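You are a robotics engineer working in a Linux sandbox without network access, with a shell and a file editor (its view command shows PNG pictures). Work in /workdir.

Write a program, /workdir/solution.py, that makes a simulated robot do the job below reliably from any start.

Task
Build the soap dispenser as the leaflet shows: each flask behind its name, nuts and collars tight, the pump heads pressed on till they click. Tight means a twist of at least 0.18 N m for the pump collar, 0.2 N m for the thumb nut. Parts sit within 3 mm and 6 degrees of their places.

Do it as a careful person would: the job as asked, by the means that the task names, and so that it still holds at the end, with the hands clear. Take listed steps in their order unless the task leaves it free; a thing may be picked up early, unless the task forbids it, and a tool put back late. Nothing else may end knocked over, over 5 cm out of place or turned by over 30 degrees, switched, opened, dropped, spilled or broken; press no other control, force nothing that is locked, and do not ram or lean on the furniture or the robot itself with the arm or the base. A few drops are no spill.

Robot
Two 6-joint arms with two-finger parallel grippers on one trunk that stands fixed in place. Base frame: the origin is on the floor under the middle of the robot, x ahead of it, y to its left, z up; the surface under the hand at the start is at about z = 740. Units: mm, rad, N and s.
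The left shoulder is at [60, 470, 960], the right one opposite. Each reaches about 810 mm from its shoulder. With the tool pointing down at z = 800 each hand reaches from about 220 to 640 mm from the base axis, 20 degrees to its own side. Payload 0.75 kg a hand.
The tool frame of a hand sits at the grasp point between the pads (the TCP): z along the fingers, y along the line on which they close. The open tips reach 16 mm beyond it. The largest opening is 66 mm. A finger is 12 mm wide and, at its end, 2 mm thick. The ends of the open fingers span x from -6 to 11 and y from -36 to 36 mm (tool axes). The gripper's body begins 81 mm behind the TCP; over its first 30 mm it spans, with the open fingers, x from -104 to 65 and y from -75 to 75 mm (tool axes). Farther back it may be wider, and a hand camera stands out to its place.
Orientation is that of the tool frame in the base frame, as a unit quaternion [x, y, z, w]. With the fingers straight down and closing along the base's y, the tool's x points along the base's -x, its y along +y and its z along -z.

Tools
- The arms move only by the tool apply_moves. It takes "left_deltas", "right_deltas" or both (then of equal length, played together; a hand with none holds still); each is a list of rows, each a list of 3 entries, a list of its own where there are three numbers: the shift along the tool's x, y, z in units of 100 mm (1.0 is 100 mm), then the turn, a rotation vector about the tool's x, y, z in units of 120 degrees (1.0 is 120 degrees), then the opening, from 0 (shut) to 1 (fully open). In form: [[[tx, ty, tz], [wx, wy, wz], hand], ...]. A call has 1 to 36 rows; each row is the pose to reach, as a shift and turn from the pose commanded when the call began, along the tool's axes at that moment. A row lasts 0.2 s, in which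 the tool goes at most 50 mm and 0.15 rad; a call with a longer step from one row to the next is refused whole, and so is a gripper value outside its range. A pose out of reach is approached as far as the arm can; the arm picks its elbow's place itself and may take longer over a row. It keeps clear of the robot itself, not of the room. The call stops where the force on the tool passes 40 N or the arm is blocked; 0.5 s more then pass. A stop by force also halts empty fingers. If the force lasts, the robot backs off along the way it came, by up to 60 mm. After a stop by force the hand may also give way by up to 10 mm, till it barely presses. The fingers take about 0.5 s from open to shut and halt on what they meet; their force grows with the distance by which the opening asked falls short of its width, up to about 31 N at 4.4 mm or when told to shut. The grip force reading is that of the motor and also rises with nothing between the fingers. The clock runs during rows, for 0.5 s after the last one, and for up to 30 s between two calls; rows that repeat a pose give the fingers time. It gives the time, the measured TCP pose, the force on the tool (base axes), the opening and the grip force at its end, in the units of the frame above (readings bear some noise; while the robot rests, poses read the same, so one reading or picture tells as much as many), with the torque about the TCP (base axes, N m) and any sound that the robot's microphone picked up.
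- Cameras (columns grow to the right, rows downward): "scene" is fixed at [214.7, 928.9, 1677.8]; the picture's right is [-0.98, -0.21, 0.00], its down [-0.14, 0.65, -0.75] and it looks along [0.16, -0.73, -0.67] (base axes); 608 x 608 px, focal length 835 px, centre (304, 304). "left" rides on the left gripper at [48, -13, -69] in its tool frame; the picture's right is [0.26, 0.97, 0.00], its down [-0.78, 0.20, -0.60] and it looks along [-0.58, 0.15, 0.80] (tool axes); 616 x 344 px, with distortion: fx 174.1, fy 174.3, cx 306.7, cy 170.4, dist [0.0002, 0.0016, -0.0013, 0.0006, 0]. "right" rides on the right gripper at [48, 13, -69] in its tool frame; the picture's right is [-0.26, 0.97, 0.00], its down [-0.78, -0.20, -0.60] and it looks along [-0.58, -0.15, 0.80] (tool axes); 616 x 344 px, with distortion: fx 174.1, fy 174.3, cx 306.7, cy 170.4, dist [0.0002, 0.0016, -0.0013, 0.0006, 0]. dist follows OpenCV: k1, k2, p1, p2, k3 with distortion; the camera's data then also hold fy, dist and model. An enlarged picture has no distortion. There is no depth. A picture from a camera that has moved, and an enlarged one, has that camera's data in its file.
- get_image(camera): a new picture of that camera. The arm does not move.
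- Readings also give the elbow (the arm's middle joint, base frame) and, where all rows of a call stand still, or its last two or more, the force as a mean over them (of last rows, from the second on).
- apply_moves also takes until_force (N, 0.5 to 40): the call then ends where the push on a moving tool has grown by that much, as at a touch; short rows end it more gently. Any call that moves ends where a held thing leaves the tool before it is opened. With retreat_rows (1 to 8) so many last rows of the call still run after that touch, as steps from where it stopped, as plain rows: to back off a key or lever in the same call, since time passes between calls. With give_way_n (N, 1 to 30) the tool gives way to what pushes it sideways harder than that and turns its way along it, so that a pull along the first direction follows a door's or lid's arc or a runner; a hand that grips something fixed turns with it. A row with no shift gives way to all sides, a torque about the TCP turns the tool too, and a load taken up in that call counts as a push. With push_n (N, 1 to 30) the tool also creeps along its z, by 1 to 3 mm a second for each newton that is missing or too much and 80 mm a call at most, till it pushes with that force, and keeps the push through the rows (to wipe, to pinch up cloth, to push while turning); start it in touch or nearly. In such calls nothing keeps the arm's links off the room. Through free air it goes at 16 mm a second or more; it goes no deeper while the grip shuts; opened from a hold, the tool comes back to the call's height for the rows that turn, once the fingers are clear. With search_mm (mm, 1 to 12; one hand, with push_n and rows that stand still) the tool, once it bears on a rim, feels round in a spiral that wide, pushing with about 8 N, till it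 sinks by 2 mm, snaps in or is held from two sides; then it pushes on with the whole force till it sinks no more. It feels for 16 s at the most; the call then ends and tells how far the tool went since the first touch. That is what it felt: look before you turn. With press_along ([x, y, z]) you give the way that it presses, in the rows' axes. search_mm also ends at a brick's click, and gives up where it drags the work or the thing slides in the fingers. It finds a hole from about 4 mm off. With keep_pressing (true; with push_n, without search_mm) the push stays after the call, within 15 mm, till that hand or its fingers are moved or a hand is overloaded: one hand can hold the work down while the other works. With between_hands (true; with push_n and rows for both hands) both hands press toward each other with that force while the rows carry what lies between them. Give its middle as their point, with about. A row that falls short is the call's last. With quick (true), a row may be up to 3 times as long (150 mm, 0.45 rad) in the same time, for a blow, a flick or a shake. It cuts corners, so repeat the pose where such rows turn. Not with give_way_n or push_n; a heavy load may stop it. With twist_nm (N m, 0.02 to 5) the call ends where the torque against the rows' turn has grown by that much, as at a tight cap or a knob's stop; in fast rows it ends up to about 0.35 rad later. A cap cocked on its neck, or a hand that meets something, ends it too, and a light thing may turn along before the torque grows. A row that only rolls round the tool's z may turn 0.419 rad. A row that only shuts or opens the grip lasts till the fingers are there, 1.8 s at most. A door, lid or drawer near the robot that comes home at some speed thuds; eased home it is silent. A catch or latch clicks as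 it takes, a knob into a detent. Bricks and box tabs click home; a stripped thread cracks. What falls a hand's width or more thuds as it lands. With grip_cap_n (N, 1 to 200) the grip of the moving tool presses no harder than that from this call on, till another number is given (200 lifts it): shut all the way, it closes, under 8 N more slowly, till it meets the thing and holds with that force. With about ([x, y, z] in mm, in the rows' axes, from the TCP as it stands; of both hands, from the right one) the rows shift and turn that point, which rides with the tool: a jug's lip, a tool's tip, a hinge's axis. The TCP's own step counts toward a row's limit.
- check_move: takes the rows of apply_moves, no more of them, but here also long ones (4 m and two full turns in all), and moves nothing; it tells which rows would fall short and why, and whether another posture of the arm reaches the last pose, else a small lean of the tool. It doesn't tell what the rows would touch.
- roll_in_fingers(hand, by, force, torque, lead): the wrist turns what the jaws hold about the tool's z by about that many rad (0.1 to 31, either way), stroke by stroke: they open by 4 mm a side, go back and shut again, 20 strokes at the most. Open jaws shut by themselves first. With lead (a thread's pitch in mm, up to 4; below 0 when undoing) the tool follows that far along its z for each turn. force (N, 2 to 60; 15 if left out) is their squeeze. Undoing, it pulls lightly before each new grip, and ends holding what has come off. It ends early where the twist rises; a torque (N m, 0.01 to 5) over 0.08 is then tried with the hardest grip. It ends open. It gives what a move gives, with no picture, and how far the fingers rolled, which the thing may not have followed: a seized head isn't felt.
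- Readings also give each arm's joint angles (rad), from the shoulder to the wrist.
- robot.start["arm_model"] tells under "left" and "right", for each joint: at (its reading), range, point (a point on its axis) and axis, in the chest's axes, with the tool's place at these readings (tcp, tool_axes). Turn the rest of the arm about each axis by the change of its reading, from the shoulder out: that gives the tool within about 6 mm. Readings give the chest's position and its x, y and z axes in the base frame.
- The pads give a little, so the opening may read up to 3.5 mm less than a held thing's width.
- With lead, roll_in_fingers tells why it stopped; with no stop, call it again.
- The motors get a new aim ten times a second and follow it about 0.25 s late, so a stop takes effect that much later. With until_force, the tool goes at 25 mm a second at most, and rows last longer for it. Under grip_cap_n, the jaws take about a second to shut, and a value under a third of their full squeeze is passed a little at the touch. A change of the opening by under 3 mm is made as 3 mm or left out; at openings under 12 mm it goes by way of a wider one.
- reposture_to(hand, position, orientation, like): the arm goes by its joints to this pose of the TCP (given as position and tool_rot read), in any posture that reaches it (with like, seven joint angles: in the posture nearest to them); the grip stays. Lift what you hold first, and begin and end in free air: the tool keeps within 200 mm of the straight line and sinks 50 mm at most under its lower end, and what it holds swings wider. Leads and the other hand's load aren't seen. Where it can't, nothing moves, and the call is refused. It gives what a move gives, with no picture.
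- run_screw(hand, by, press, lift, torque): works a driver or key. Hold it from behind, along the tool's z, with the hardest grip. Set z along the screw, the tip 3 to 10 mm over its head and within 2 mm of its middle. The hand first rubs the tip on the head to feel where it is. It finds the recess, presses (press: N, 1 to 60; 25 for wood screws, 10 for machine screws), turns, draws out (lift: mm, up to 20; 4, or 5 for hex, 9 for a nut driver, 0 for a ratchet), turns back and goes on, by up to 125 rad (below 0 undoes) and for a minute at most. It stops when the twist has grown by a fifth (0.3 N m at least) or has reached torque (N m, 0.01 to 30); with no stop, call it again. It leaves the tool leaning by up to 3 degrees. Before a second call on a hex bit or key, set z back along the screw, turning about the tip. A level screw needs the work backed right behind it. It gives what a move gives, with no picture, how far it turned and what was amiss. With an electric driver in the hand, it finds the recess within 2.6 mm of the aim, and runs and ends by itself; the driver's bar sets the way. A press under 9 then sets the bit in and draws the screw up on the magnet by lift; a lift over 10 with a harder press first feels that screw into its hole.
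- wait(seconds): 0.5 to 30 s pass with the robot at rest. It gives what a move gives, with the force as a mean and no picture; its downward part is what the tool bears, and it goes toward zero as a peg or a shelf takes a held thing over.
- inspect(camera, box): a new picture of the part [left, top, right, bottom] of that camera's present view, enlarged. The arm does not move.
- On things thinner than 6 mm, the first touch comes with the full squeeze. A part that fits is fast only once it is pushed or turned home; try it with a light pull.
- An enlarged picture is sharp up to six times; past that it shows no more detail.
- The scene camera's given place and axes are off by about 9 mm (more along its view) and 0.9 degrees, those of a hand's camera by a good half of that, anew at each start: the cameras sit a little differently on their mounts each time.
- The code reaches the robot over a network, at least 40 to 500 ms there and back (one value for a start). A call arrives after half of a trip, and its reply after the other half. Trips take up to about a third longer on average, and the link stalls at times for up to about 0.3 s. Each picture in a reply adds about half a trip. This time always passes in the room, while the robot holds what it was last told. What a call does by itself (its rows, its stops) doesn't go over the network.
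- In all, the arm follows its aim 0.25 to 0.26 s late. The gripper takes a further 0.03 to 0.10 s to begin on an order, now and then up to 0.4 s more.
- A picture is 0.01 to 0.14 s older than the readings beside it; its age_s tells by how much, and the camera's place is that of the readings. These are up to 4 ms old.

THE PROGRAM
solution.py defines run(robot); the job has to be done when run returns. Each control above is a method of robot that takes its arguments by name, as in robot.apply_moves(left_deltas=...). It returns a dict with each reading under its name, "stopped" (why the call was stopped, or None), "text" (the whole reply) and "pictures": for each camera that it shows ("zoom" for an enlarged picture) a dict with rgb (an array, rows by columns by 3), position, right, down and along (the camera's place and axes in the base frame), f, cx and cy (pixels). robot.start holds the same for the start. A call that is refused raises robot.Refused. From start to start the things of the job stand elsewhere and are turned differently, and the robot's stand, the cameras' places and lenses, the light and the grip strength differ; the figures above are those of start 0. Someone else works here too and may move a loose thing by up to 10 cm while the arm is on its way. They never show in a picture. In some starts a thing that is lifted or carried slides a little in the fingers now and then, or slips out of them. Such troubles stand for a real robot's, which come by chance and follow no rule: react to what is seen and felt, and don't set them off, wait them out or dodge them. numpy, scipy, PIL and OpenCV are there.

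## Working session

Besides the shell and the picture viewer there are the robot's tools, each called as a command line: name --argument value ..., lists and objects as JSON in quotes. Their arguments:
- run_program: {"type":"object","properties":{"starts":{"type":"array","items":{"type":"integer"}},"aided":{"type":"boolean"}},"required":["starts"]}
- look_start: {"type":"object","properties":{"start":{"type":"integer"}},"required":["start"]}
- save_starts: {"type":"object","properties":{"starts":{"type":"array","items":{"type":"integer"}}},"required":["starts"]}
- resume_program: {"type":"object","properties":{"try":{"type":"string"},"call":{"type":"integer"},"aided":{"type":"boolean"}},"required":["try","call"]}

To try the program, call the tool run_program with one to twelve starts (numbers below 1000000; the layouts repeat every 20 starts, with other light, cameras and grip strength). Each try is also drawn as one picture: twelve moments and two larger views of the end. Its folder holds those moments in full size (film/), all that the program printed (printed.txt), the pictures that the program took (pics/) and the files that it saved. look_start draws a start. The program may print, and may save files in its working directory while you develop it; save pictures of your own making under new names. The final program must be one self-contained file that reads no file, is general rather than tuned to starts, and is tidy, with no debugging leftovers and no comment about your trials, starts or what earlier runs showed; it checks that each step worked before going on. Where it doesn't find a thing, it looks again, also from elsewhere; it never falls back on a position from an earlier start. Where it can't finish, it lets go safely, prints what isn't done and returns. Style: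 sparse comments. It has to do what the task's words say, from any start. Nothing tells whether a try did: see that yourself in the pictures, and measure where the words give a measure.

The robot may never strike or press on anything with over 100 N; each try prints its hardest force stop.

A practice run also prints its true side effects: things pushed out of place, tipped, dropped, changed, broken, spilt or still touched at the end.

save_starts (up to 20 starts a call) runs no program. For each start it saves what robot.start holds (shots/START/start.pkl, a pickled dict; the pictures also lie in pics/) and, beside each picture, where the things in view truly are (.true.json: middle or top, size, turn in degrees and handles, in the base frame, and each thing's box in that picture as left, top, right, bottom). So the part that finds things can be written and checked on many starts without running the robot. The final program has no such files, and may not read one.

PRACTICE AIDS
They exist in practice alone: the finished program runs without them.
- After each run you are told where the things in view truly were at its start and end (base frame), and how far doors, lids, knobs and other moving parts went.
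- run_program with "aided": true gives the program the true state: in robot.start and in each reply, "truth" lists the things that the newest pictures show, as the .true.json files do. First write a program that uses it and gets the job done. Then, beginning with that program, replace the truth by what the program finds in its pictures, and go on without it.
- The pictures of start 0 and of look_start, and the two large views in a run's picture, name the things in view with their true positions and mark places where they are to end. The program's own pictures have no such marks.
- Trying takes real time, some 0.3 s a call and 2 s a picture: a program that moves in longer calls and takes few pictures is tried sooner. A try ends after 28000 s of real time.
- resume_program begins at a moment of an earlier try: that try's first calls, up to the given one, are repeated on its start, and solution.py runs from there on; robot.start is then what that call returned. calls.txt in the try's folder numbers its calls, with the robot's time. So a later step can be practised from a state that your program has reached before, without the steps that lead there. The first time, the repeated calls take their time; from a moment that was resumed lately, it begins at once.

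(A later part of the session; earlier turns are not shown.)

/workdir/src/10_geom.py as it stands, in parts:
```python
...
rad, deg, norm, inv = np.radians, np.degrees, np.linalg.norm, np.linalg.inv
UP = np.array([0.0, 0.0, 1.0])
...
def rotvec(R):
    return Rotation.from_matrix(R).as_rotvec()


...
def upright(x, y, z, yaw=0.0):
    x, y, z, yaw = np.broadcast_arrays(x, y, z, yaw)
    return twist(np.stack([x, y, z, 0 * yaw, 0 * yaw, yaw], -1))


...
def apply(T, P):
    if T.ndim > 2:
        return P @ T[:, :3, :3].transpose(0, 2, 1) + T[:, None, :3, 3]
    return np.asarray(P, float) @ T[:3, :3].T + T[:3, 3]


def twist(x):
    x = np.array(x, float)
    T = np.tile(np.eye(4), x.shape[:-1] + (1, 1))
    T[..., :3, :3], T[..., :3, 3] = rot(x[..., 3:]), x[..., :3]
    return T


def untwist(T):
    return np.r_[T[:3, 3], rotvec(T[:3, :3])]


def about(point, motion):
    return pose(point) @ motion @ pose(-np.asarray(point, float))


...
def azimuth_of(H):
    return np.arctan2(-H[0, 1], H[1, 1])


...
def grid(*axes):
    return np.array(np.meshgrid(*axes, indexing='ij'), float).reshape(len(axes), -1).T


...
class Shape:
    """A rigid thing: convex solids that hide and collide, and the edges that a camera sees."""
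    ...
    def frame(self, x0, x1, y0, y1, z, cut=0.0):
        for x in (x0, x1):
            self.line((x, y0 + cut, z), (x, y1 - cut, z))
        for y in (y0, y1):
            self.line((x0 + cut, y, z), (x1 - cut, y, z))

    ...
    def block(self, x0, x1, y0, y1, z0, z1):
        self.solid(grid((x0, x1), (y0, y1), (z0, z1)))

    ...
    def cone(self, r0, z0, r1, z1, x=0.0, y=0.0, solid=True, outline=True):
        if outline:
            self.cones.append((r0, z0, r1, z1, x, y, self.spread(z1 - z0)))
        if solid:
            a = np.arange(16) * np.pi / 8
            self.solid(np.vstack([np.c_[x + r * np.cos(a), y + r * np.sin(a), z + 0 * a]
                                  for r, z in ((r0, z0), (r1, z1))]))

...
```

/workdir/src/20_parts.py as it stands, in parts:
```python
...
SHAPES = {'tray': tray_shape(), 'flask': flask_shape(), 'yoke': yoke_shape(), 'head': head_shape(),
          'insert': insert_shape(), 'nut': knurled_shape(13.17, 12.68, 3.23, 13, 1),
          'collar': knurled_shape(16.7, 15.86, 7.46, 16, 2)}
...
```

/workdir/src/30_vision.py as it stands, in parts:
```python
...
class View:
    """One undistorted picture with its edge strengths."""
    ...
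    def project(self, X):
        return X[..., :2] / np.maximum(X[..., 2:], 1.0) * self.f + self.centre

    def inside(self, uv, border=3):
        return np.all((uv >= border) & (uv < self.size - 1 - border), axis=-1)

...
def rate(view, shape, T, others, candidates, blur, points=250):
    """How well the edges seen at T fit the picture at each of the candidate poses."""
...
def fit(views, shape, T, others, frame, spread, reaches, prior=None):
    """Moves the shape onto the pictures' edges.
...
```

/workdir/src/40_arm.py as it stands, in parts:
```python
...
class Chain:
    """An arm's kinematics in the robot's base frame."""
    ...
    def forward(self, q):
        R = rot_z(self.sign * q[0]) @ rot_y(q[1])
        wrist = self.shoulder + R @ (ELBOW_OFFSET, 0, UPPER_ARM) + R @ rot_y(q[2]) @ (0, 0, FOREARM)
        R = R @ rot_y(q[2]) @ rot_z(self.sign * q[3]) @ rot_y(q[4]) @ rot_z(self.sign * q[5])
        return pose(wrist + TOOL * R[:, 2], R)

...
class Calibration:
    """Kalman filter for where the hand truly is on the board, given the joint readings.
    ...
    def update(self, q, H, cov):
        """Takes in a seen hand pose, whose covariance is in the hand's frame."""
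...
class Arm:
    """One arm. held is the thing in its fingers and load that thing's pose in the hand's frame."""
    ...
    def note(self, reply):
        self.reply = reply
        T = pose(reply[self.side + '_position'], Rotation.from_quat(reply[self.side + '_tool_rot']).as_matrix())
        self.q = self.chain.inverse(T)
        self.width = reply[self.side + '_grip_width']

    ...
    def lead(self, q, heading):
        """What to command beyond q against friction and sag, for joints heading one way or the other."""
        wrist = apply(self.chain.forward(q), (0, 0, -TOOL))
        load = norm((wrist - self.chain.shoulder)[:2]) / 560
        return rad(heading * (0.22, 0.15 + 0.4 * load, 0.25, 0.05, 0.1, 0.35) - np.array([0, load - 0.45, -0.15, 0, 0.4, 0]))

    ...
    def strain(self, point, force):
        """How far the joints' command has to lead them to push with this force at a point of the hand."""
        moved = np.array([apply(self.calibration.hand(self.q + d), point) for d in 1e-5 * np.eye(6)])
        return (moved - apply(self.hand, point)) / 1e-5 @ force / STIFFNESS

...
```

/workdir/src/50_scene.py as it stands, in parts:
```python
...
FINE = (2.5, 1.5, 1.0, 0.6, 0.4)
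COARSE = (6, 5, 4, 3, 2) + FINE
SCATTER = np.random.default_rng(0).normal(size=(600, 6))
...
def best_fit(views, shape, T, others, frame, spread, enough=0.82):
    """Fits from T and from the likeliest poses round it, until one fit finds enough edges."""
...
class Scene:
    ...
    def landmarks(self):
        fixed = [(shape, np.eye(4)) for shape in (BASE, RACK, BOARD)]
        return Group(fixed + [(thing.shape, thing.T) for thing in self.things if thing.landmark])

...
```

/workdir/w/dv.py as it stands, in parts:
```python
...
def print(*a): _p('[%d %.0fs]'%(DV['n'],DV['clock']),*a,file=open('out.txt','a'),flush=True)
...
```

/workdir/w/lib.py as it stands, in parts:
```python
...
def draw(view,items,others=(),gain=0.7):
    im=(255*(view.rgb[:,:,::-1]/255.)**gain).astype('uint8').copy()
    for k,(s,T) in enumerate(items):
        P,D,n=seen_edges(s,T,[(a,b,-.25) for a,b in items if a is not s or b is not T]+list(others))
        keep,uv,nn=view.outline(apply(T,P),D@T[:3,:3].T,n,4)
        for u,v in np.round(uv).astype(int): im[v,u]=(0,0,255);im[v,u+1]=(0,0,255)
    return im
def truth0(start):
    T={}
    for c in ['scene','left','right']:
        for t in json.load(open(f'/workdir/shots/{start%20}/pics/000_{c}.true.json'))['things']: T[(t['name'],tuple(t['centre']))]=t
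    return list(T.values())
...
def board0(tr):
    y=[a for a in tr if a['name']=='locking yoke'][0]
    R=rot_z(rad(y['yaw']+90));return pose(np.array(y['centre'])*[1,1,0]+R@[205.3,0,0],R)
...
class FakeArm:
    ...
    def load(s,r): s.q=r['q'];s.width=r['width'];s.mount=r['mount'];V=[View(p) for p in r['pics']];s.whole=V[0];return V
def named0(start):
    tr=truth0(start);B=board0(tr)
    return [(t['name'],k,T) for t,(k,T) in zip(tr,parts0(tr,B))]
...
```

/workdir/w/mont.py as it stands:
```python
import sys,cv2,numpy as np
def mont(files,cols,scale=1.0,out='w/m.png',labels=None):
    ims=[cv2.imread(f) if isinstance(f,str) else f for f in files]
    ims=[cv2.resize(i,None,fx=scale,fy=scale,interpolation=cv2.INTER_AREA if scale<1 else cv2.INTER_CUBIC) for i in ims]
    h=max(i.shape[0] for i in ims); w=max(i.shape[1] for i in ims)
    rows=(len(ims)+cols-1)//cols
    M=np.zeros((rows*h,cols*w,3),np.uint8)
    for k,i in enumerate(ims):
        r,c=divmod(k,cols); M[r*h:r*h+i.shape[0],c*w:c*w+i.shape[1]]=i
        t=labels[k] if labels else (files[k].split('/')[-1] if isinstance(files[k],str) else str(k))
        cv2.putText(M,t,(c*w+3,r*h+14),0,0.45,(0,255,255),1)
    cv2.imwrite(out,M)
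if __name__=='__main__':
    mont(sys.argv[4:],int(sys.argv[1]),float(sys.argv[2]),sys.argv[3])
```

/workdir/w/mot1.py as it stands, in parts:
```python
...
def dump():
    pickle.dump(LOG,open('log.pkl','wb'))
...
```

```bash
cd /workdir && for s in 12 16 13; do echo "=== $s"; sed -n '/take insert/,$p' runs/017_start$s/out.txt | grep -v "match\|sight\|survey\|   z \|STOP\|lower\|CHECK\|pose err" | cut -d']' -f2- | tr -s ' ' | awk '/stroke [0-9]+ True/{next} /test cmd/{gsub(/\]/,"");for(i=1;i<=NF;i++) if($i~/^T\[/){printf "%s ",$(i+2)};next} {print}' | cut -c1-330; done
```

```text
=== 12
 take insert right cost 0.2 tilt 30 at [ 34.9 -190.3 753.7]
 width 12.5 direct True
 feel [ 1.7 0.2 113.4| 1.3 1. 107.7| 0.4 0.1 102.1| 0.3 0.2 100.1| 0.1 -0.2 97.4|-0.1 0.9 97.1|-0.3 0.7 94. |-0.9 -0.2 82.9|-0.6 0.3 80.5|-0.3 0.5 78.2|-0.6 0.2 75.9|-0.3 0.4 73.7|-0.5 0.9 71.2|-0.1 0.9 68.4|-0.9 0.5 65.9|-0.4 1. 63.9|-0.3 1.1 60.7|-0.5 0.8 57.8|-0.4 0.8 55.8|-0.3 1.2 53. |-0.4 1.4 50.1|-0.7 1.2 47.8|-0.6 1.3 45
 height 0.7231399734035904 seated err [ 0.7 -2.3 -0.4 -0.8 -0.3 -0.3] F[-0.3 1.3 2.7] T[-0.06, 0.09, -0.03]
 rests [ 0.6 -0.4 -0.8 0. -0. -0. ] []
 take collar right cost 0.8 tilt 30 at [ -49.6 -306.6 752. ]
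 width 31.2 direct True
 feel [ 2.7 -1.5 22.1|-0.3 -0. 17.4|-0.5 -0.1 16.1|-0.7 -0.3 14.3|-0.3 -0. 10.7|0.2 0.1 8.8|0.1 0.1 6.4|-0.3 -0.1 3.6|-0.5 -0. 0.6|0.1 0.4 0.5]
 height 0.47872347417535366 seated err [ 0.1 0.1 1.2 -0.1 0.5 0.2] F[-0.1 -0.1 3.8] T[-0.08, 0.13, -0.07]
 rests [-1.1 -0.9 0.7 0. -0.1 -0. ] []
 strokes right 119.99999999999999 119.99999999999999
 take collar right cost 3.5 tilt 30 at [ 0. -60. 872.7]
 TEXT stopped in row 3 (right hand): the torque grew by the amount asked; the commanded pose is now the measured one
 stroke 9 False total 1092 tips [ 0.5 -0.5 10.3] F[-8.2 -5.5 -0.2] T[0.07, -0.16, -0.1] 30.9
0.25 0.43 0.38 0.36 0.34 0.3  rests [-0.2 0.4 0.1 0. 0. -0. ] []
 take head right cost 0.7 tilt 30 at [-119.8 -180.1 752. ]
 width 23.7 direct True
 feel [ 0.2 2.1 16.4| 0.3 0.9 12.4| 0.3 -0.7 8.4| 0.9 -0.6 6.9| 1.1 -0.1 6.8| 0.3 -1.2 3.3| 0.5 -0.9 2.7| 0.7 -0.5 0.4]
 height 0.44417760796636685 seated err [ 1. -0.7 0.8 0.9 -0.2 -0. ] F[0.3 0.9 2.4] T[-0.07, 0.12, 0.02]
 press 3 [-2.6 3.4 -1.8 1.9 0.9 0.3] F[0.6 1.5 1.4] T[-0.06, -0.02, -0.07] 23.7
 press 6 [-2.4 1.7 -3.8 2.2 1.4 -0.1] F[-0.8 -1.1 4.3] T[-0.04, -0.13, 0.08] 23.7
 press 9 [-2.4 1. -4.8 2.7 2.1 -0.5] F[4.3 2.9 9.7] T[-0.15, -0.16, -0.06] 23.4
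 press 12 [-3.6 1.2 -5. 3.3 2.7 -1. ] F[ 6.4 3.9 12.6] T[-0.25, -0.12, 0.01] 23.4
 press 15 [-4.6 1.2 -4.9 3.8 3.2 -1.3] F[ 3.1 -1.7 14.4] T[-0.05, -0.27, 0.08] 23.4
 press 18 [-6.1 1.6 -4.8 4.3 3.9 -1.8] F[ 1.7 -2.4 16.6] T[-0.03, -0.31, 0.06] 23.4
 TEXT heard: snap
 press 21 [-7. 1.3 -5.7 4.5 4.4 -1.8] F[ 7.1 0.7 21.1] T[-0.22, -0.16, 0.06] 23.4
 press 24 [-8.2 1.7 -6. 5. 4.9 -2.2] F[ 3.2 -4.2 23.5] T[-0.01, -0.27, 0.18] 23.4
 press 27 [-9.3 2. -6.9 5.6 5.6 -2.5] F[ 6.6 0.8 26.2] T[-0.09, -0.17, 0.09] 23.4
 press 30 [-10.7 2.3 -7.6 5.7 6.1 -2.6] F[ 0.8 -7. 26.7] T[0.06, -0.33, 0.14] 23.7
 press 20 [-9.2 1.9 -7.8 4.2 4.7 -1.9] F[ 0.8 -3.1 16.8] T[0.1, 0.06, -0.06] 23.4
 press 10 [-6.7 1.6 -8.2 2.9 3.2 -0.9] F[ 0.1 -0.1 6.3] T[-0.08, 0.22, -0.12] 23.4
 press 0 [-0.2 0.3 -2.7 1.1 0.7 0.3] F[-6.6 -7.9 -3. ] T[0.07, 0.14, -0.12] 23.4
 rests [ 1. 0.1 -6. 0. -0.1 -2.6] []
 END real 1271 moves 1114 pics 132
=== 16
 take insert right cost 0.1 tilt 30 at [ 34.9 -190.3 753.7]
 width 12.4 direct True
 feel [ 2.3 0.5 111.9| 1.5 1.8 107.5| 0.2 0.9 98.8| 0.4 0.7 97.7|-0.2 0.3 93.6|-0.9 -0.3 81.3|-0.4 0.6 73.1|-0.3 0.9 72.1]w[-2.8 1.6 69.5|-2.8 1.5 69.5|-1.8 2.7 64.3]w[-2.5 0.7 56.9|-2.4 1. 57.1|-0.3 3. 51.3]w[-1.8 -0. 44.6|-1.7 -0.2 44.6| 0.3 2.2 40. ]
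 height 40.01101222109446 seated err [ 2.7 2.4 39.6 0.3 -1.2 0.6] F[1.5 0.8 3.2] T[-0.09, 0.12, 0.02]
 rests [ 0.1 3.7 41.7 -0.1 0. 0. ] []
 take collar right cost 1.4 tilt 37 at [ -49.5 -306.9 752. ]
 width 31.6 direct True
 feel [ 1.3 -1.8 19.8| 1. -0.4 19. |-0.4 0.8 16.3|-0.7 0.7 15.2|-0.7 0.6 12.2|-0.4 1.1 10.6|-0.3 1.1 8.6|-0.5 1.1 5.9|-0.5 1.7 3.6|-1.8 0.5 -0.1|-1.7 0.9 -0.1]
 height -0.05441255771688702 seated err [ 0.5 0.7 -0. 0.3 0.5 0.1] F[ 1.4 -0.6 4.7] T[-0.17, 0.22, 0.02]
 rests [-0.9 0.4 -0.3 0. -0.2 -0. ] []
 strokes left -10.000000000000004 80.0
 take collar left cost 4.8 tilt 44 at [ 0. -60. 871.7]
 TEXT stopped in row 10 (left hand): the torque grew by the amount asked; the commanded pose is now the measured one
 stroke 13 False total 1101 tips [-0. -3.3 9.5] F[ 8.2 -8. 1.8] T[0.02, 0.21, -0.2] 30.7
0.1 0.17 0.29 0.34 0.35 0.46  rests [-0.1 0.3 -0.6 0.1 0. -0. ] []
 take head right cost 4.1 tilt 37 at [-120. -306.8 752. ]
 width 23.2 direct True
 feel [-1.7 1.9 13. | 0.8 0.7 12.1|-0.2 -0.2 7.6|0.4 0.6 7.9|0.8 0.6 5.6|-0.2 -0.4 1.5| 0.3 -0.5 0.4]
 height 0.4124659016633814 seated err [ 0.1 -0.2 1. -0.5 0.2 -0.9] F[2.6 4.9 2.5] T[-0.1, 0.12, 0.04]
 press 3 [-4.8 2.2 -3. 0.3 1.7 -1.1] F[ -7.8 -12.2 -1.5] T[0.06, -0.11, -0.03] 23.2
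 press 6 [-5.1 2.4 -3.2 1.6 3.1 -1.7] F[-3.1 -8.4 5.3] T[-0.07, -0.32, -0.04] 23.2
 press 9 [-7.3 3.1 -4.4 3.7 5.3 -2.8] F[-1.3 -5.4 10.1] T[-0.15, -0.36, -0.06] 23.2
 press 12 [-9.5 3.8 -4.9 6.2 7.9 -4. ] F[ 1.7 -2.6 14.9] T[-0.29, -0.25, -0.01] 23.2
 press 15 [-12. 4. -5.5 9.1 11.1 -5.5] F[ 0.1 -6.4 15.7] T[-0.07, -0.37, -0.01] 23.2
 TEXT heard: snap
 press 18 [-14.3 3.3 -6.1 11.8 14.3 -7. ] F[-1.3 -7.9 15.1] T[-0.12, -0.41, 0.03] 23.6
 press 21 [-15.5 3.5 -6.2 13.8 16.9 -8.1] F[ 2.1 -2.6 18.2] T[-0.18, -0.39, 0.09] 23.6
 press 24 [-16.4 3.9 -6.3 15.4 19. -8.6] F[ 5.7 0.9 22.8] T[-0.28, -0.22, 0.15] 23.6
 press 27 [-16.9 4.1 -6.3 16.5 20.5 -8.7] F[-0.9 -4.1 21.6] T[-0.07, -0.35, 0.2] 23.6
 press 30 [-17.2 3.6 -6.3 16.9 21.6 -8.8] F[-3.2 -7.3 22.1] T[0.07, -0.44, 0.16] 23.6
 press 20 [-17.2 3.1 -6.3 16.9 22.2 -8.7] F[-2.7 -5.1 14.4] T[0.0, -0.32, 0.07] 23.6
 press 10 [-16.9 3.5 -6.4 16.7 22.6 -8.8] F[ 5.1 4.9 11.2] T[-0.27, 0.17, 0.01] 23.6
 press 0 [-16.8 3.8 -6.2 16.4 22.6 -8.7] F[-8.4 -9.8 -4.4] T[-0.06, 0.19, 0.01] 23.6
 rests [-0.7 0.1 -3.9 -0. 0. 3.9] []
 END real 1544 moves 1402 pics 117
=== 13
 take insert right cost 0.3 tilt 30 at [ 34.9 -190.3 753.7]
 width 12.6 direct True
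 feel [ 1.8 -2.2 103.7| 2.2 -1.3 104.5| 0.4 -0.5 101.5| 0.8 0.4 100.5|-0.5 1. 95.2|-1.1 -0. 82.5|-0.9 0.1 71.9|-1.2 0.2 61.5|-0.4 0.8 61.6]w[-2.6 -0.9 57.5|-2.4 -0.8 57.6|-0.4 0.8 53.5]w[-0.7 0.5 52.7]w[-2.1 1.3 52.2]w[ 0.8 -0.8 52.8]w[-5.3 0.3 48.3|-5.4 0.9 48.6| 0.5 3.6 49.4]w[ 0.1 0.2 42.3| 0.2 0.2 42.3| 2.3 2.3 38.8]
 height 38.84433257376372 seated err [ 4.6 0.4 37.9 -0.4 -1.3 -0.2] F[1.3 1. 2.6] T[-0.08, 0.1, -0.03]
 rests [ 1. -2.6 37.3 0.1 0. 0. ] []
 take collar right cost 1.5 tilt 30 at [ -51.2 -244.6 752. ]
 width 31.1 direct True
 feel [ 1.8 -1. 22.9| 1.7 -1.5 18.7| 1. -1.7 14.7|-0.2 -0.2 12.3| 0.1 0.4 10.4|-0.1 0.3 7.2|0.4 0.5 3.6|-0.1 0.4 1.3|0.3 0.8 1.2]
 height 1.1609863856247102 seated err [ 0.7 -0.9 1.1 -2.1 0.7 0. ] F[ 0.5 -1.7 3.6] T[-0.16, 0.11, 0.09]
 rests [-0.7 -0.7 1.1 -0. 0. -0. ] []
 strokes right 100.0 100.0
 take collar right cost 4.0 tilt 37 at [ 0. -60. 873.1]
 TEXT stopped in row 4 (right hand): the torque grew by the amount asked; the commanded pose is now the measured one
 stroke 11 False total 1117 tips [0.3 0.8 8.8] F[-9.2 -6.7 -1.2] T[0.02, -0.21, -0.12] 30.7
0.27 0.48 0.49 0.51 0.48 0.45 0.41 0.37 0.35 0.34 0.33 0.25 0.27 0.24 0.16 0.16 0.16 0.32 0.42 0.48 0.53 0.55 0.58 0.61  rests [0.1 0.2 0.7 0. 0. 0. ] []
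 take head right cost 3.8 tilt 44 at [-121.7 -307.7 752. ]
 width 23.5 direct True
 feel [-0.8 0.4 11.3|-0.9 0.8 10.5|-0.6 1.4 10.3|-1.3 1.3 8.4|-0.9 1.8 6. |-0.1 0.6 3.1|-0.1 0.3 1.2|-0.2 0.2 -0.5|-0. 0.1 -2.6|-0.1 0.1 -3.6]
 height -3.6448047543443636 seated err [-0.4 0.5 -3.4 1.2 -0.3 1.8] F[2.2 3.7 2.2] T[-0.1, 0.11, 0.0]
 press 3 [-0.1 1.1 -4.5 2.1 0.4 1.6] F[0.8 0.5 5. ] T[-0.22, -0.08, -0.07] 23.4
 press 6 [-0.2 1.4 -5.1 4.1 2.2 0.8] F[-2.1 -3.7 8.4] T[-0.13, -0.14, -0.11] 23.4
 press 9 [-1.1 1.6 -5.6 7. 4.8 -0.5] F[-2.1 -4.3 12.2] T[-0.18, -0.28, 0.02] 23.5
 press 12 [-3.9 2.4 -5.6 10.4 8.3 -2.2] F[-2.5 -6.1 14.5] T[-0.14, -0.28, 0.04] 23.6
 press 15 [-7.2 3.3 -5.8 13.8 12.1 -3.8] F[ 2.2 -2.2 16.2] T[-0.28, -0.19, -0.07] 23.7
 press 18 [-11.5 5.4 -6.1 17.3 16.1 -5.5] F[ 3.6 -0.6 18.7] T[-0.15, -0.23, -0.03] 23.9
 press 21 [-15.1 6.8 -5.9 20.1 19.5 -6.7] F[ 3.6 -1.4 19.7] T[0.07, -0.35, 0.05] 23.8
 press 24 [-18.1 6.7 -5.7 22.3 22.6 -8. ] F[ 7.2 3.8 22.5] T[-0.09, -0.16, -0.07] 23.9
 TEXT heard: snap
 press 27 [-18.7 6.6 -6.6 24. 24.7 -8.9] F[ 9.6 6.5 23.3] T[0.29, -0.49, 0.13] 24.0
 press 30 [-19.3 4.4 -7.3 24.6 26.4 -9.3] F[-0.8 -3.7 22.8] T[0.47, -0.62, 0.1] 24.1
 press 20 [-19.3 3.9 -6.7 24.9 27. -9.4] F[ 5.7 6. 16.2] T[0.06, -0.15, 0.03] 24.1
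 press 10 [-18.3 3.9 -6.8 25.1 27.3 -9. ] F[ 5.9 5.3 10.2] T[-0.04, 0.16, 0.0] 24.1
 press 0 [-17.5 4.4 -6.8 25.3 27.3 -8.8] F[-4.5 -4.3 -0.1] T[-0.19, 0.26, -0.15] 24.1
 rests [ 0. 1.2 -5.2 -0. 0. 0.8] []
 END real 1366 moves 1237 pics 106
```

```bash
cd /workdir && cat > w/t12.py <<'E'
exec(open('/workdir/w/lib.py').read())
import re,ast
def calls(run):
    out=[]
    for blk in open(run+'/calls.log').read().split('#')[1:]:
        L=blk.split('\n');d={'n':int(L[0].split()[0])}
        for l in L[1:]:
            if ': ' in l:
                k,v=l.split(': ',1)
                try: d[k]=ast.literal_eval(v)
                except Exception: d[k]=v
        out.append(d)
    return out
def restore(st,i):
    d=st['arms'][i];A=Arm.__new__(Arm);A.side=('left','right')[i];A.chain=Chain(A.side);A.__dict__.update(d)
    A.calibration=Calibration(A.chain,np.eye(4));A.calibration.__dict__.update(d['cal']);return A
if __name__=='__main__':
  for s,mode in((4,0),(12,0),(16,1),(13,1)):
    run=f'/workdir/runs/017_start{s}';st=pickle.load(open(run+'/ck_head.pkl','rb'));A=restore(st,1)
    C=[c for c in calls(run) if c['n']>st['n']];p=A.load[:3,3];q0=A.q.copy();lead=A.lead(q0,0*q0);X=[];Y=[]
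    print(s,'q',deg(q0),'az',deg(azimuth_of(A.hand)))
    for F,c in zip(list(range(3,31,3))+[20,10,0],C):
        cmd=(A.q if mode else q0)+lead+A.strain(p,-F*UP);A.note(c)
        T=A.chain.forward(A.q);J=np.array([np.r_[(A.chain.forward(A.q+d)-T)[:3,3]/1000,rotvec(A.chain.forward(A.q+d)[:3,:3]@T[:3,:3].T)] for d in 1e-5*np.eye(6)])/1e-5
        X.append(cmd-A.q);Y.append(-J@np.r_[c['right_ft_force'],c['right_wrist_torque']])
    X=np.array(X);Y=np.array(Y)
    print('  K',[np.polyfit(X[:,i],Y[:,i],1).round(2).tolist() for i in range(6)],'range deg',deg(np.ptp(X,axis=0)))
E
python3 w/t12.py; python3 w/mont.py 3 0.8 /tmp/m.jpg runs/017_start13/s*_on.jpg runs/017_start13/s*press.jpg runs/017_start13/s*end.jpg $(ls runs/017_start13/o*head.jpg | tail -1) $(ls runs/017_start16/o*head.jpg | tail -1); grep "match head" runs/017_start1[36]/out.txt | tail -30 | awk 'NR%6==0'
```

```text
4 q [45.23 40.87 59.11 -8.6  48.47 12.59] az 32.00804413027976
  K [[0.8, 0.04], [218.15, 0.52], [247.47, 1.2], [30.11, 0.32], [73.81, 0.97], [-10.67, 0.02]] range deg [0.34 4.3  3.1  1.3  2.96 0.58]
12 q [ 50.31  37.14  63.73 -30.64  70.67  76.75] az -18.967083874477197
  K [[99.1, -0.24], [229.6, 1.76], [243.77, -0.73], [51.79, 0.15], [112.65, -0.7], [-9.63, 0.11]] range deg [1.67 4.3  2.24 3.94 1.37 0.35]
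16 q [ 54.71  45.68  50.27 -33.07  75.56  83.76] az -18.47171125651859
  K [[72.97, 0.88], [227.23, 2.39], [214.76, -4.2], [51.22, -0.19], [53.09, -0.4], [35.46, -0.09]] range deg [1.34 3.91 2.96 2.42 1.94 0.42]
13 q [ 53.69  46.45  54.02 -45.52  64.92  80.61] az -7.240517981241672
  K [[109.11, -0.35], [215.6, 2.71], [216.97, -0.86], [46.17, 0.08], [95.31, -0.78], [-4.78, 0.05]] range deg [1.14 4.14 2.82 2.6  2.73 0.55]
runs/017_start13/out.txt:[150 130s]   match head 0.30/83 [-1.9  4.2  0.7 -0.1 -0.   4.7]
runs/017_start13/out.txt:[301 323s]   match head 0.92/255 [-0.1 -0.1 -0.5  0.  -0.  -1. ]
runs/017_start16/out.txt:[104 115s]   match head 0.96/128 [ 0.  -2.8 -0.9  0.   0.   1.1]
runs/017_start16/out.txt:[163 162s]   match head 0.92/221 [ 0.1 -0.2  0.5 -0.1  0.   0.6]
runs/017_start16/out.txt:[348 400s]   match head 0.67/114 [-0.7  0.1 -3.9 -0.   0.   3.9]
```

View /tmp/m.jpg

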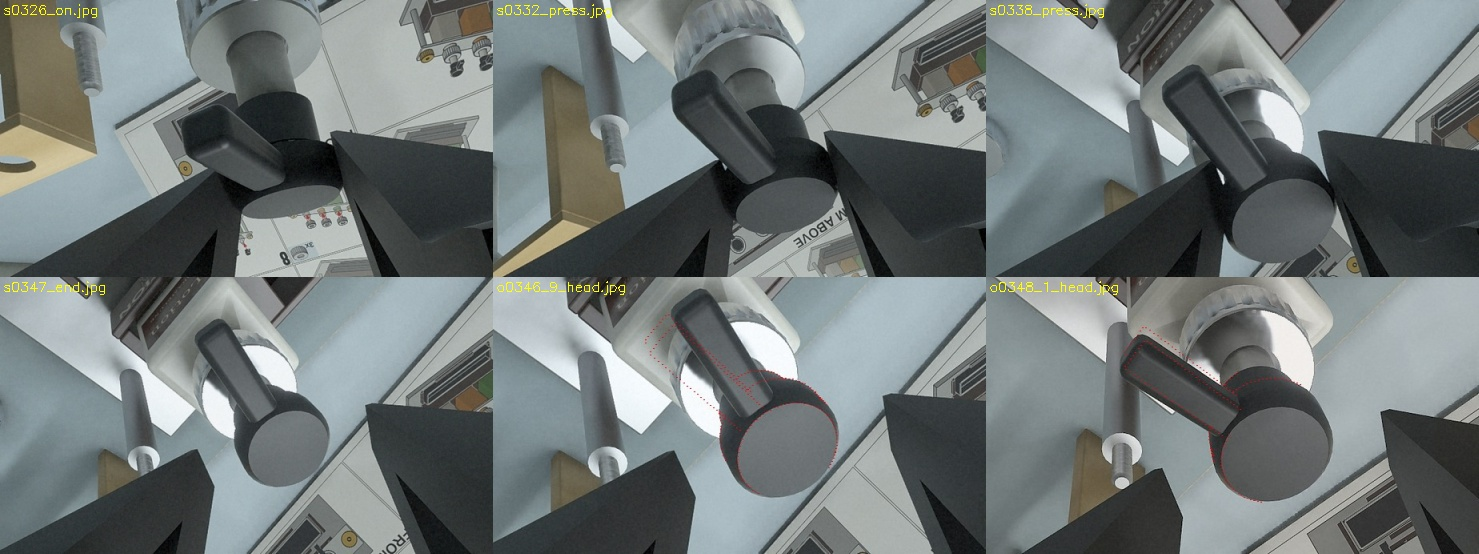

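```bash
cd /workdir
sed -i 's/STIFFNESS = .*/STIFFNESS = 1000 * np.array([100, 220, 230, 50, 85, 15])/' src/40_arm.py; grep -a "tray" runs/015_start32/out.txt | cut -c1-150; ls runs/015_start32/pics | head -100 | grep png | tr '\n' ' '; ls runs/015_start32/o*tray*
```

```text
[32 37s]   match tray 0.96/357 [-0.7  0.   0.4  0.1 -0.1  0.6]
[35 37s] take tray left cost 0.3 tilt 10 at [-164.7  240.   752. ]
[38 46s]   match tray 0.88/215 [-1.8 -0.1  1.2  0.2  0.1 -0.1]
[41 48s]   match tray 0.93/222 [-0.1 -0.  -0.3  0.2  0.1  0.1]
[49 58s]   match tray 0.87/123 [ 0.5 -0.6 -0.5 -2.5  2.9 -0.2]
[52 60s]   match tray 0.91/129 [-0.2  0.1  0.  -0.7 -0.4 -0.1]
[67 73s]   match tray 0.96/103 [ 0.5  0.1  2.3  0.4  3.7 -0.2]
[72 77s]   match tray 0.81/200 [-0.2 -0.4  2.1  0.  -0.  -0.3]
[72 77s] CHECKPOINT tray 72
000_left.png 000_right.png 000_scene.png 001_zoom.png 002_zoom.png 006_zoom.png 007_zoom.png 009_zoom.png 010_zoom.png 013_zoom.png 014_zoom.png 016_zoom.png 017_zoom.png 021_zoom.png 022_zoom.png 025_zoom.png 026_zoom.png 028_zoom.png 029_zoom.png 032_zoom.png 033_zoom.png 035_zoom.png 036_zoom.png 037_zoom.png 039_zoom.png 040_zoom.png 041_zoom.png 044_zoom.png 045_zoom.png 047_zoom.png 048_zoom.png 057_zoom.png 058_zoom.png 060_zoom.png 061_zoom.png 077_zoom.png 078_zoom.png 083_zoom.png 084_zoom.png 087_zoom.png 088_zoom.png 091_zoom.png 092_zoom.png 094_zoom.png 095_zoom.png 104_zoom.png 105_zoom.png 107_zoom.png 108_zoom.png 122_zoom.png runs/015_start32/o0032_1_tray.jpg
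runs/015_start32/o0038_5_tray.jpg
runs/015_start32/o0041_6_tray.jpg
runs/015_start32/o0049_7_tray.jpg
runs/015_start32/o0052_8_tray.jpg
runs/015_start32/o0067_9_tray.jpg
runs/015_start32/o0072_0_tray.jpg
```

```bash
cd /workdir && python3 - <<'E'
import cv2,numpy as np
ims=[]
for f in ['runs/015_start32/pics/%03d_zoom.png'%k for k in (33,37,40,45,58,61)]:
    im=cv2.imread(f);ims.append((255*(im/255.)**.55).astype('uint8'))
print([i.shape for i in ims])
cv2.imwrite('/tmp/m.png',np.vstack([np.hstack(ims[k:k+2]) for k in (0,2,4)]))
E
```

```text
[(346, 616, 3), (346, 616, 3), (346, 616, 3), (346, 616, 3), (346, 616, 3), (346, 616, 3)]
```

View /tmp/m.png

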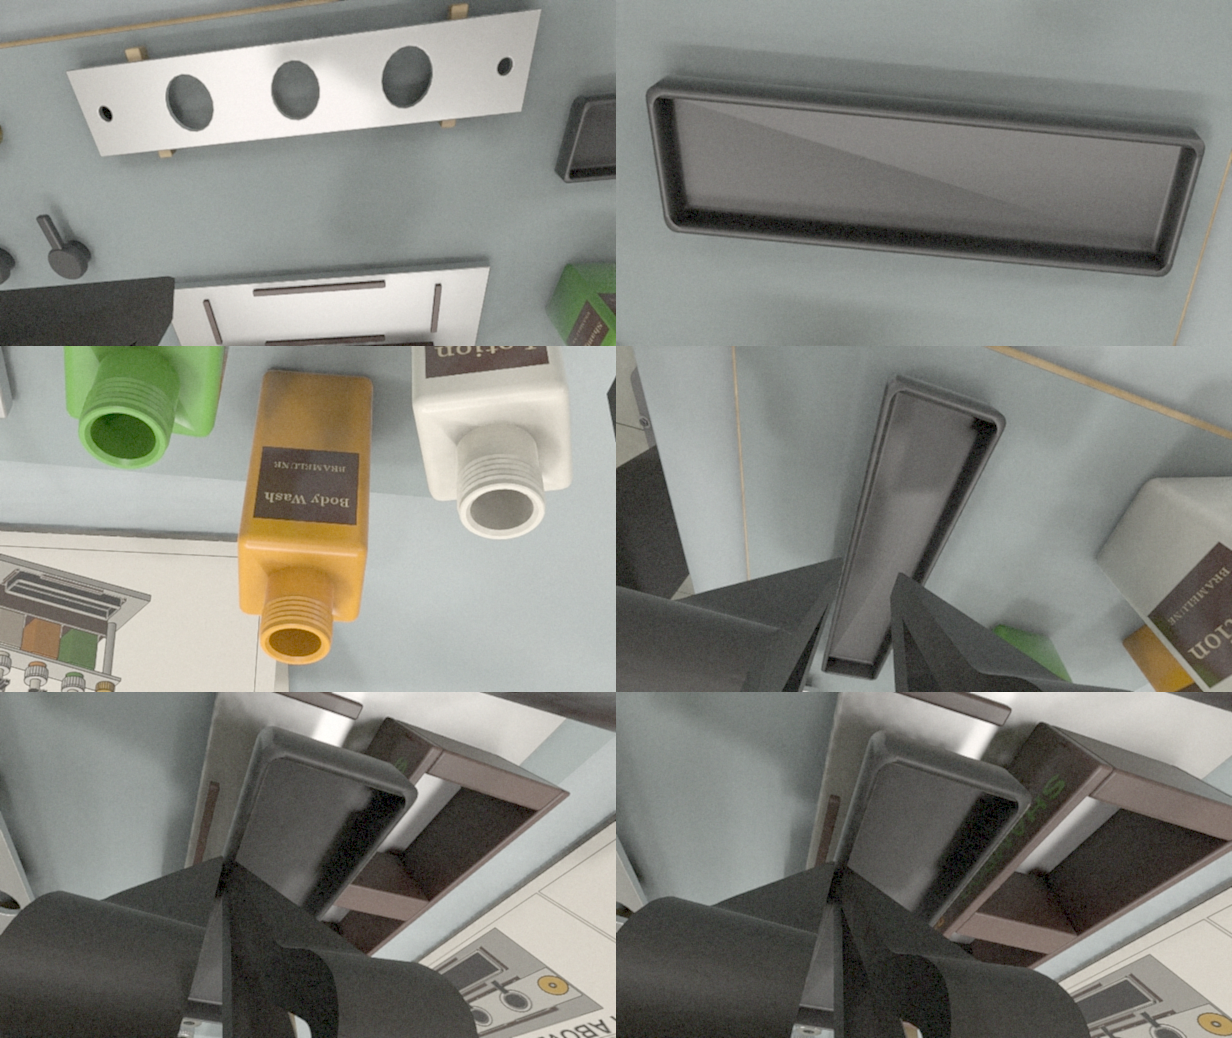

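```bash
cd /workdir && python3 - <<'E'
import json,glob
S=set()
for f in glob.glob('shots/*/pics/000_scene.true.json'):
    for t in json.load(open(f))['things']:
        if 'tray' in t['name']: S.add(json.dumps({k:v for k,v in t.items() if k not in('box','centre','yaw')}))
print(list(S)[:3])
E
cat > w/t13.py <<'E'
exec(open('/workdir/w/lib.py').read())
exec(open('/workdir/w/t12.py').read().split("if __name__")[0].split('\n',1)[1])
def view(run,k):
    d=json.load(open(f'{run}/pics/{k:03d}_zoom.json'));d['rgb']=cv2.imread(f'{run}/pics/{k:03d}_zoom.png')[:,:,::-1];return View(d)
print(json.load(open('/workdir/runs/015_start32/pics/037_zoom.json')))
E
python3 w/t13.py; sed -n 28,75p runs/015_start32/calls.txt | tr '\n' ';'; ls runs/015_start32/pics/*.png | wc -l
```

```text
['{"name": "drip tray", "size": [170.0, 42.0, 18.0], "tilt": 0, "foot_top_z": [752.0, 770.0]}']
{'position': [269.0, 221.6, 1042.7], 'right': [-0.003, 0.9998, -0.0166], 'down': [0.7092, 0.0137, 0.7049], 'along': [0.705, -0.0096, -0.7091], 'f': 801.1, 'cx': 311.3, 'cy': 623.9, 'age_s': 0.029}
28 34.2 s inspect;29 36.8 s apply_moves;30 37.0 s inspect;31 37.3 s inspect;32 39.5 s inspect;33 40.0 s inspect;34 40.6 s inspect;35 41.4 s inspect;36 45.7 s apply_moves;37 45.9 s inspect;38 46.2 s inspect;39 48.1 s apply_moves;40 48.3 s inspect;41 48.6 s inspect;42 49.7 s apply_moves;43 50.6 s apply_moves;44 51.5 s apply_moves;45 52.4 s apply_moves;46 53.6 s apply_moves;47 57.7 s apply_moves;48 57.9 s inspect;49 58.2 s inspect;50 59.8 s apply_moves;51 60.0 s inspect;52 60.4 s inspect;53 61.7 s apply_moves;54 62.6 s apply_moves;55 63.5 s apply_moves;56 64.4 s apply_moves;57 65.3 s apply_moves;58 66.2 s apply_moves;59 67.2 s apply_moves;60 68.0 s apply_moves;61 69.0 s apply_moves;62 69.9 s apply_moves;63 70.8 s apply_moves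;64 71.7 s apply_moves;65 72.6 s apply_moves;66 72.8 s inspect;67 73.2 s inspect;68 74.4 s apply_moves;69 75.9 s apply_moves;70 77.4 s apply_moves;71 77.6 s inspect;72 78.0 s inspect;73 82.4 s apply_moves;74 82.6 s inspect;75 82.9 s inspect;113
```

```bash
cd /workdir && cat > w/t13.py <<'E'
exec(open('/workdir/w/lib.py').read())
def view(run,k):
    d=json.load(open(f'{run}/pics/{k:03d}_zoom.json'));d['rgb']=cv2.imread(f'{run}/pics/{k:03d}_zoom.png')[:,:,::-1];return View(d)
def tray(o=.4,zt=17.3,zb=.7,w=2.6,zi=18,zf=2.5,inner=True):
    s=Shape(1.5);a,b=21-o,85-o;ai,bi=21-w,85-w
    s.block(-a,a,-b,b,zb,zf)
    for m in(-1,1):
        s.block(m*ai,m*a,-b,b,zb,zt);s.block(-a,a,m*bi,m*b,zb,zt)
    for z in(zb,zt): s.frame(-a,a,-b,b,z,3)
    for x,y in grid((-18,18),(-82,82)): s.cone(3,3,3,15,x,y,solid=False)
    s.frame(-ai,ai,-bi,bi,zi);s.frame(-ai,ai,-bi,bi,zf)
    return s
if __name__=='__main__':
  data=[]
  for st in(21,27,32):
    run=f'/workdir/runs/015_start{st}';t=[t for t in truth0(st) if 'tray' in t['name']][0]
    T0=upright(*t['centre'][:2],752,rad(t['yaw']+90))
    for f in sorted(glob.glob(run+'/pics/0[2-5]*_zoom.json')):
        k=int(os.path.basename(f)[:3]);v=view(run,k);T=inv(v.read)@T0
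        X=apply(T,grid((-21,21),(-85,85),(0,18)));uv=v.project(X)
        if v.f<190 or not v.inside(uv,-40).all() or norm(uv.max(0)-uv.min(0))<300: continue
        b=best_fit([v],SHAPES['tray'],T,[],T,[10,10,6,.04,.04,.05],2)
        b=best_fit([v],SHAPES['tray'],b.T,[],b.T,[3,3,3,.03,.03,.02],2)
        print(st,k,v.f,'%.2f/%d'%(b.share,b.count))
        if b.share>.7: data.append((st,k,b.T))
  pickle.dump(data,open('/tmp/traydata.pkl','wb'));ims=[]
  for st,k,T in data:
    v=view(f'/workdir/runs/015_start{st}',k);s=tray();b=fit([v],s,T,[],T,[3,3,3,.03,.03,.02],FINE);print(st,k,'%.2f/%d'%(b.share,b.count))
    im=draw(v,[(s,b.T)],gain=.55);uv=v.project(apply(b.T,grid((-21,21),(-85,-40),(0,18))));c=uv.mean(0).astype(int)
    x,y=np.clip(c-(90,75),0,(616-180,346-150));ims.append(cv2.resize(im[y:y+150,x:x+180],None,fx=2.6,fy=2.6,interpolation=cv2.INTER_CUBIC))
  ims=(ims+[0*ims[0]]*6)[:6];cv2.imwrite('/tmp/m.png',np.vstack([np.hstack(ims[k:k+3]) for k in(0,3)]))
E
python3 w/t13.py
```

```text
21 45 296.3 0.94/184
21 48 274.0 0.90/241
27 45 320.0 0.85/230
27 48 297.4 0.84/231
32 37 801.1 0.97/363
32 45 290.0 0.85/230
32 48 269.4 0.86/229
21 45 0.68/370
21 48 0.70/373
27 45 0.75/406
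27 48 0.70/378
32 37 0.73/591
32 45 0.69/373
32 48 0.64/338
```

View /tmp/m.png

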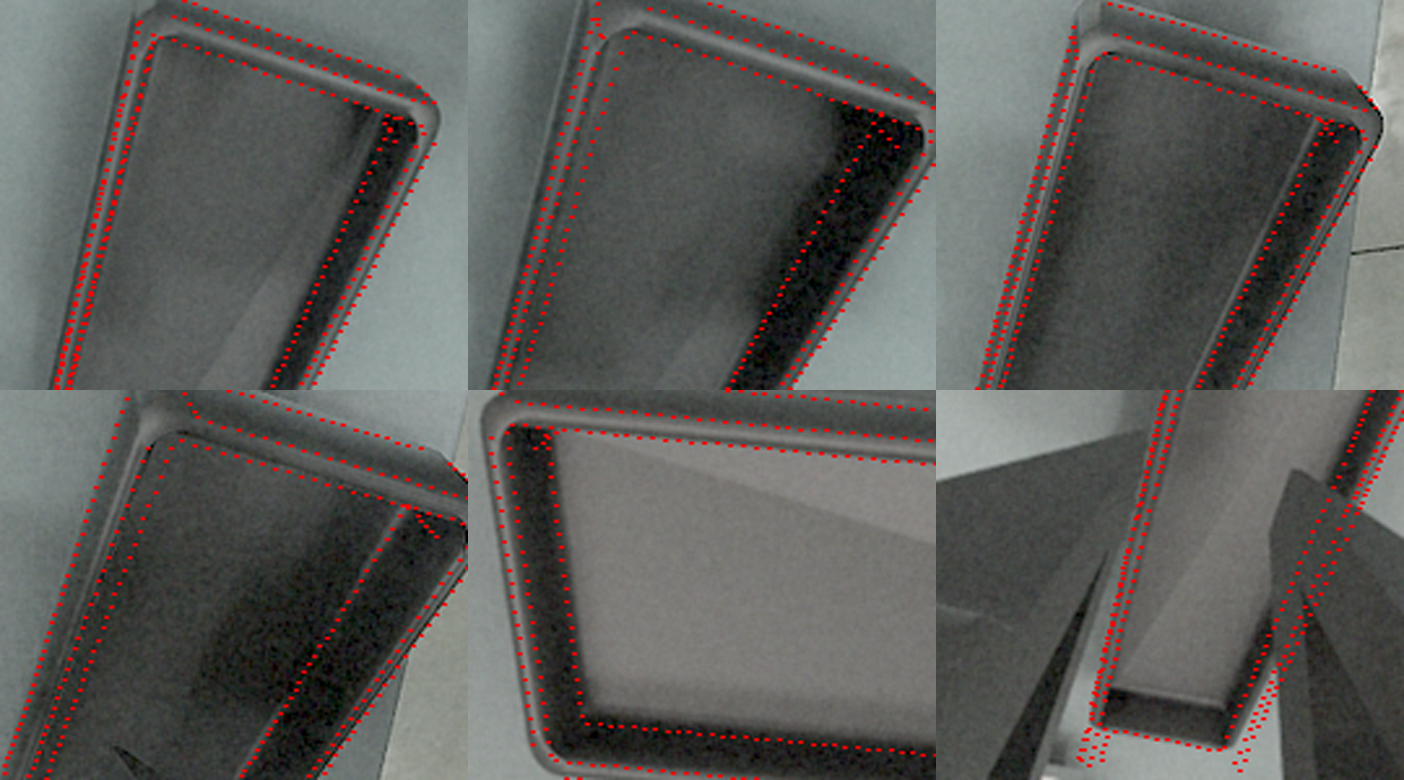

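```bash
cd /workdir && cat > w/t14.py <<'E'
exec(open('/workdir/w/t13.py').read().split("if __name__")[0])
data=[];G=Scene().landmarks()
for st in(21,27,32):
    run=f'/workdir/runs/015_start{st}';tr=truth0(st);B=board0(tr);T0=[T for n,k,T in named0(st) if k=='tray'][0]
    ks=[int(os.path.basename(f)[:3]) for f in sorted(glob.glob(run+'/pics/0[2-4]*_zoom.json'))]
    W=None
    for k in ks:
        v=view(run,k)
        if v.f<180:
            T=inv(v.read)@B;oth=[];W=None
            C=T@about((-100,0,780),twist(SCATTER*[14,14,8,.03,.03,.04]));sc=rate(v,G,T,[],C,2.5)
            b=max((fit([v],G,c,[],np.eye(4),[25,25,25,.07,.07,.07],COARSE) for c in C[np.argsort(-sc)[:8]]),key=lambda s:s.share)
            if b.share>.6: W=b.T,v.read
            print(st,k,'stand %.2f/%d'%(b.share,b.count));continue
        if W is None or np.abs(W[1]-v.read).max()>.5: continue
        T=W[0]@T0;uv=v.project(apply(T,grid((-21,21),(-85,85),(0,18))))
        if not v.inside(uv,-40).all(): continue
        b=best_fit([v],SHAPES['tray'],T,[],T,[3,3,.01,1e-4,1e-4,.02],2);print('   ',k,v.f,'%.2f/%d'%(b.share,b.count),untwist(inv(T)@b.T))
        if b.share>.6: data.append((st,k,b.T))
pickle.dump(data,open('/tmp/traydata.pkl','wb'))
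E
python3 w/t14.py
```

```text
21 21 stand 0.80/710
21 25 stand 0.74/689
21 28 stand 0.82/909
21 31 stand 0.78/948
21 35 stand 0.60/647
21 44 stand 0.56/590
21 47 stand 0.49/415
27 21 stand 0.74/625
27 25 stand 0.76/711
27 28 stand 0.85/933
27 32 stand 0.77/937
27 35 stand 0.58/634
27 44 stand 0.53/146
27 47 stand 0.47/87
32 21 stand 0.65/522
32 25 stand 0.73/663
32 28 stand 0.82/888
32 32 stand 0.75/884
32 35 stand 0.50/534
32 44 stand 0.53/452
32 47 stand 0.51/412
```

```bash
cd /workdir && sed -i 's/if b.share>.6: W=b.T,v.read/if b.share>.45 and b.count>300: W=b.T,v.read/' w/t14.py && python3 w/t14.py | grep -v " 2[0-9] stand" && cat > w/t15.py <<'E'
exec(open('/workdir/w/t13.py').read().split("if __name__")[0])
data=pickle.load(open('/tmp/traydata.pkl','rb'));ims=[]
# straightened strips across each wall: picture sampled on the plane z=18 (rows: mm from the outer face)
for st,k,T in data:
    v=view(f'/workdir/runs/015_start{st}',k)
    if v.f<250: continue
    row=[]
    for a,b,n in(((21,-70),(21,70),(-1,0)),((-21,-70),(-21,70),(1,0)),((-14,85),(14,85),(0,-1)),((-14,-85),(14,-85),(0,1))):
        s=np.linspace(0,1,110);d=np.arange(-10,12,.125);P=np.array(a)+s[None,:,None]*(np.array(b)-a)+d[:,None,None]*np.array(n)
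        uv=v.project(apply(T,np.dstack([P,18+0*P[...,:1]]))).astype('f');im=cv2.remap(v.rgb[:,:,::-1].copy(),uv[...,0],uv[...,1],cv2.INTER_CUBIC)
        im=(255*(im/255.)**.5).astype('uint8');im[80::8,:6][:5]=(0,0,255);im[80,-12:]=(0,0,255);im[:,-1]=255
        eye=inv(T)[:3,3];e=(eye[:2]-np.add(a,b)/2)@n;cv2.putText(im,'%.0f'%deg(np.arctan2(e,eye[2]-18)),(30,14),0,.5,(0,255,255));row.append(im)
    ims.append(np.hstack(row))
ims+=[0*ims[0]]*9;cv2.imwrite('/tmp/m.png',np.vstack([np.hstack(ims[k:k+3]) for k in(0,3,6) if ims[k].any()]))
E
python3 w/t15.py
```

```text
21 31 stand 0.78/948
21 35 stand 0.60/647
21 44 stand 0.56/590
    45 296.3 0.93/254 [ 1.43  1.97  0.   -0.    0.   -0.01]
21 47 stand 0.49/415
27 32 stand 0.77/937
27 35 stand 0.58/634
27 44 stand 0.53/146
27 47 stand 0.47/87
32 32 stand 0.75/884
32 35 stand 0.50/534
    36 375.3 0.94/176 [ 0.26 -1.17 -0.    0.   -0.    0.  ]
    37 801.1 0.97/361 [ 0.32 -1.13 -0.    0.   -0.    0.  ]
32 44 stand 0.53/452
    45 290.0 0.78/216 [ 0.38 -2.15  0.   -0.   -0.   -0.01]
32 47 stand 0.51/412
    48 269.4 0.87/234 [ 0.58 -2.12 -0.   -0.    0.    0.  ]
```

View /tmp/m.png

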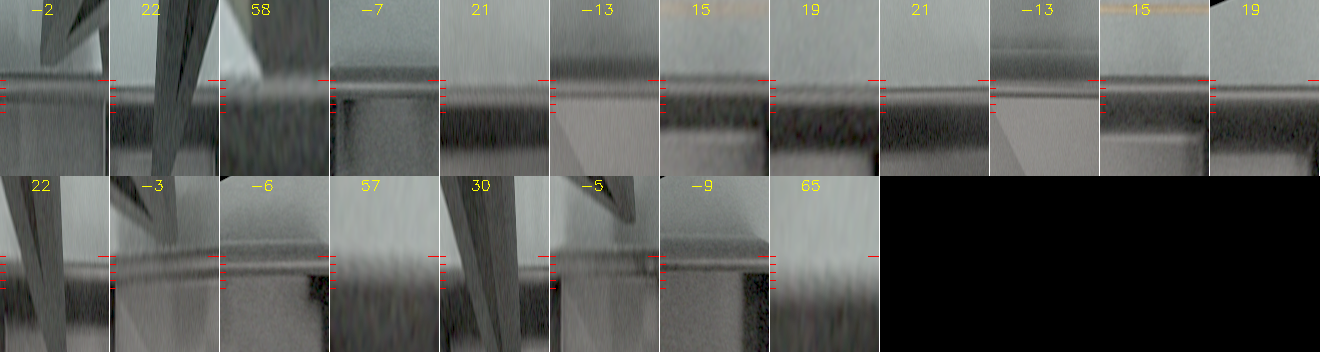

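```bash
cd /workdir && ls runs/017_start4 | grep -v "^o0\|^s0" ; cat runs/017_start4/printed.txt | head -5; ls runs/017_start4/film | head -20; cat runs/017_start4/film/*.json 2>/dev/null | head -c 600; ls runs/017_start4/pics | grep -v zoom
```

```text
calls.log
calls.txt
ck_collar.pkl
ck_head.pkl
ck_tight.pkl
film
film.png
out.txt
pics
printed.txt
solution.py
00_0s.png
01_27s.png
02_44s.png
03_68s.png
04_92s.png
05_117s.png
06_141s.png
07_179s.png
08_226s.png
09_287s.png
10_339s.png
11_416s.png
000_left.json
000_left.png
000_right.json
000_right.png
000_scene.json
000_scene.png
```

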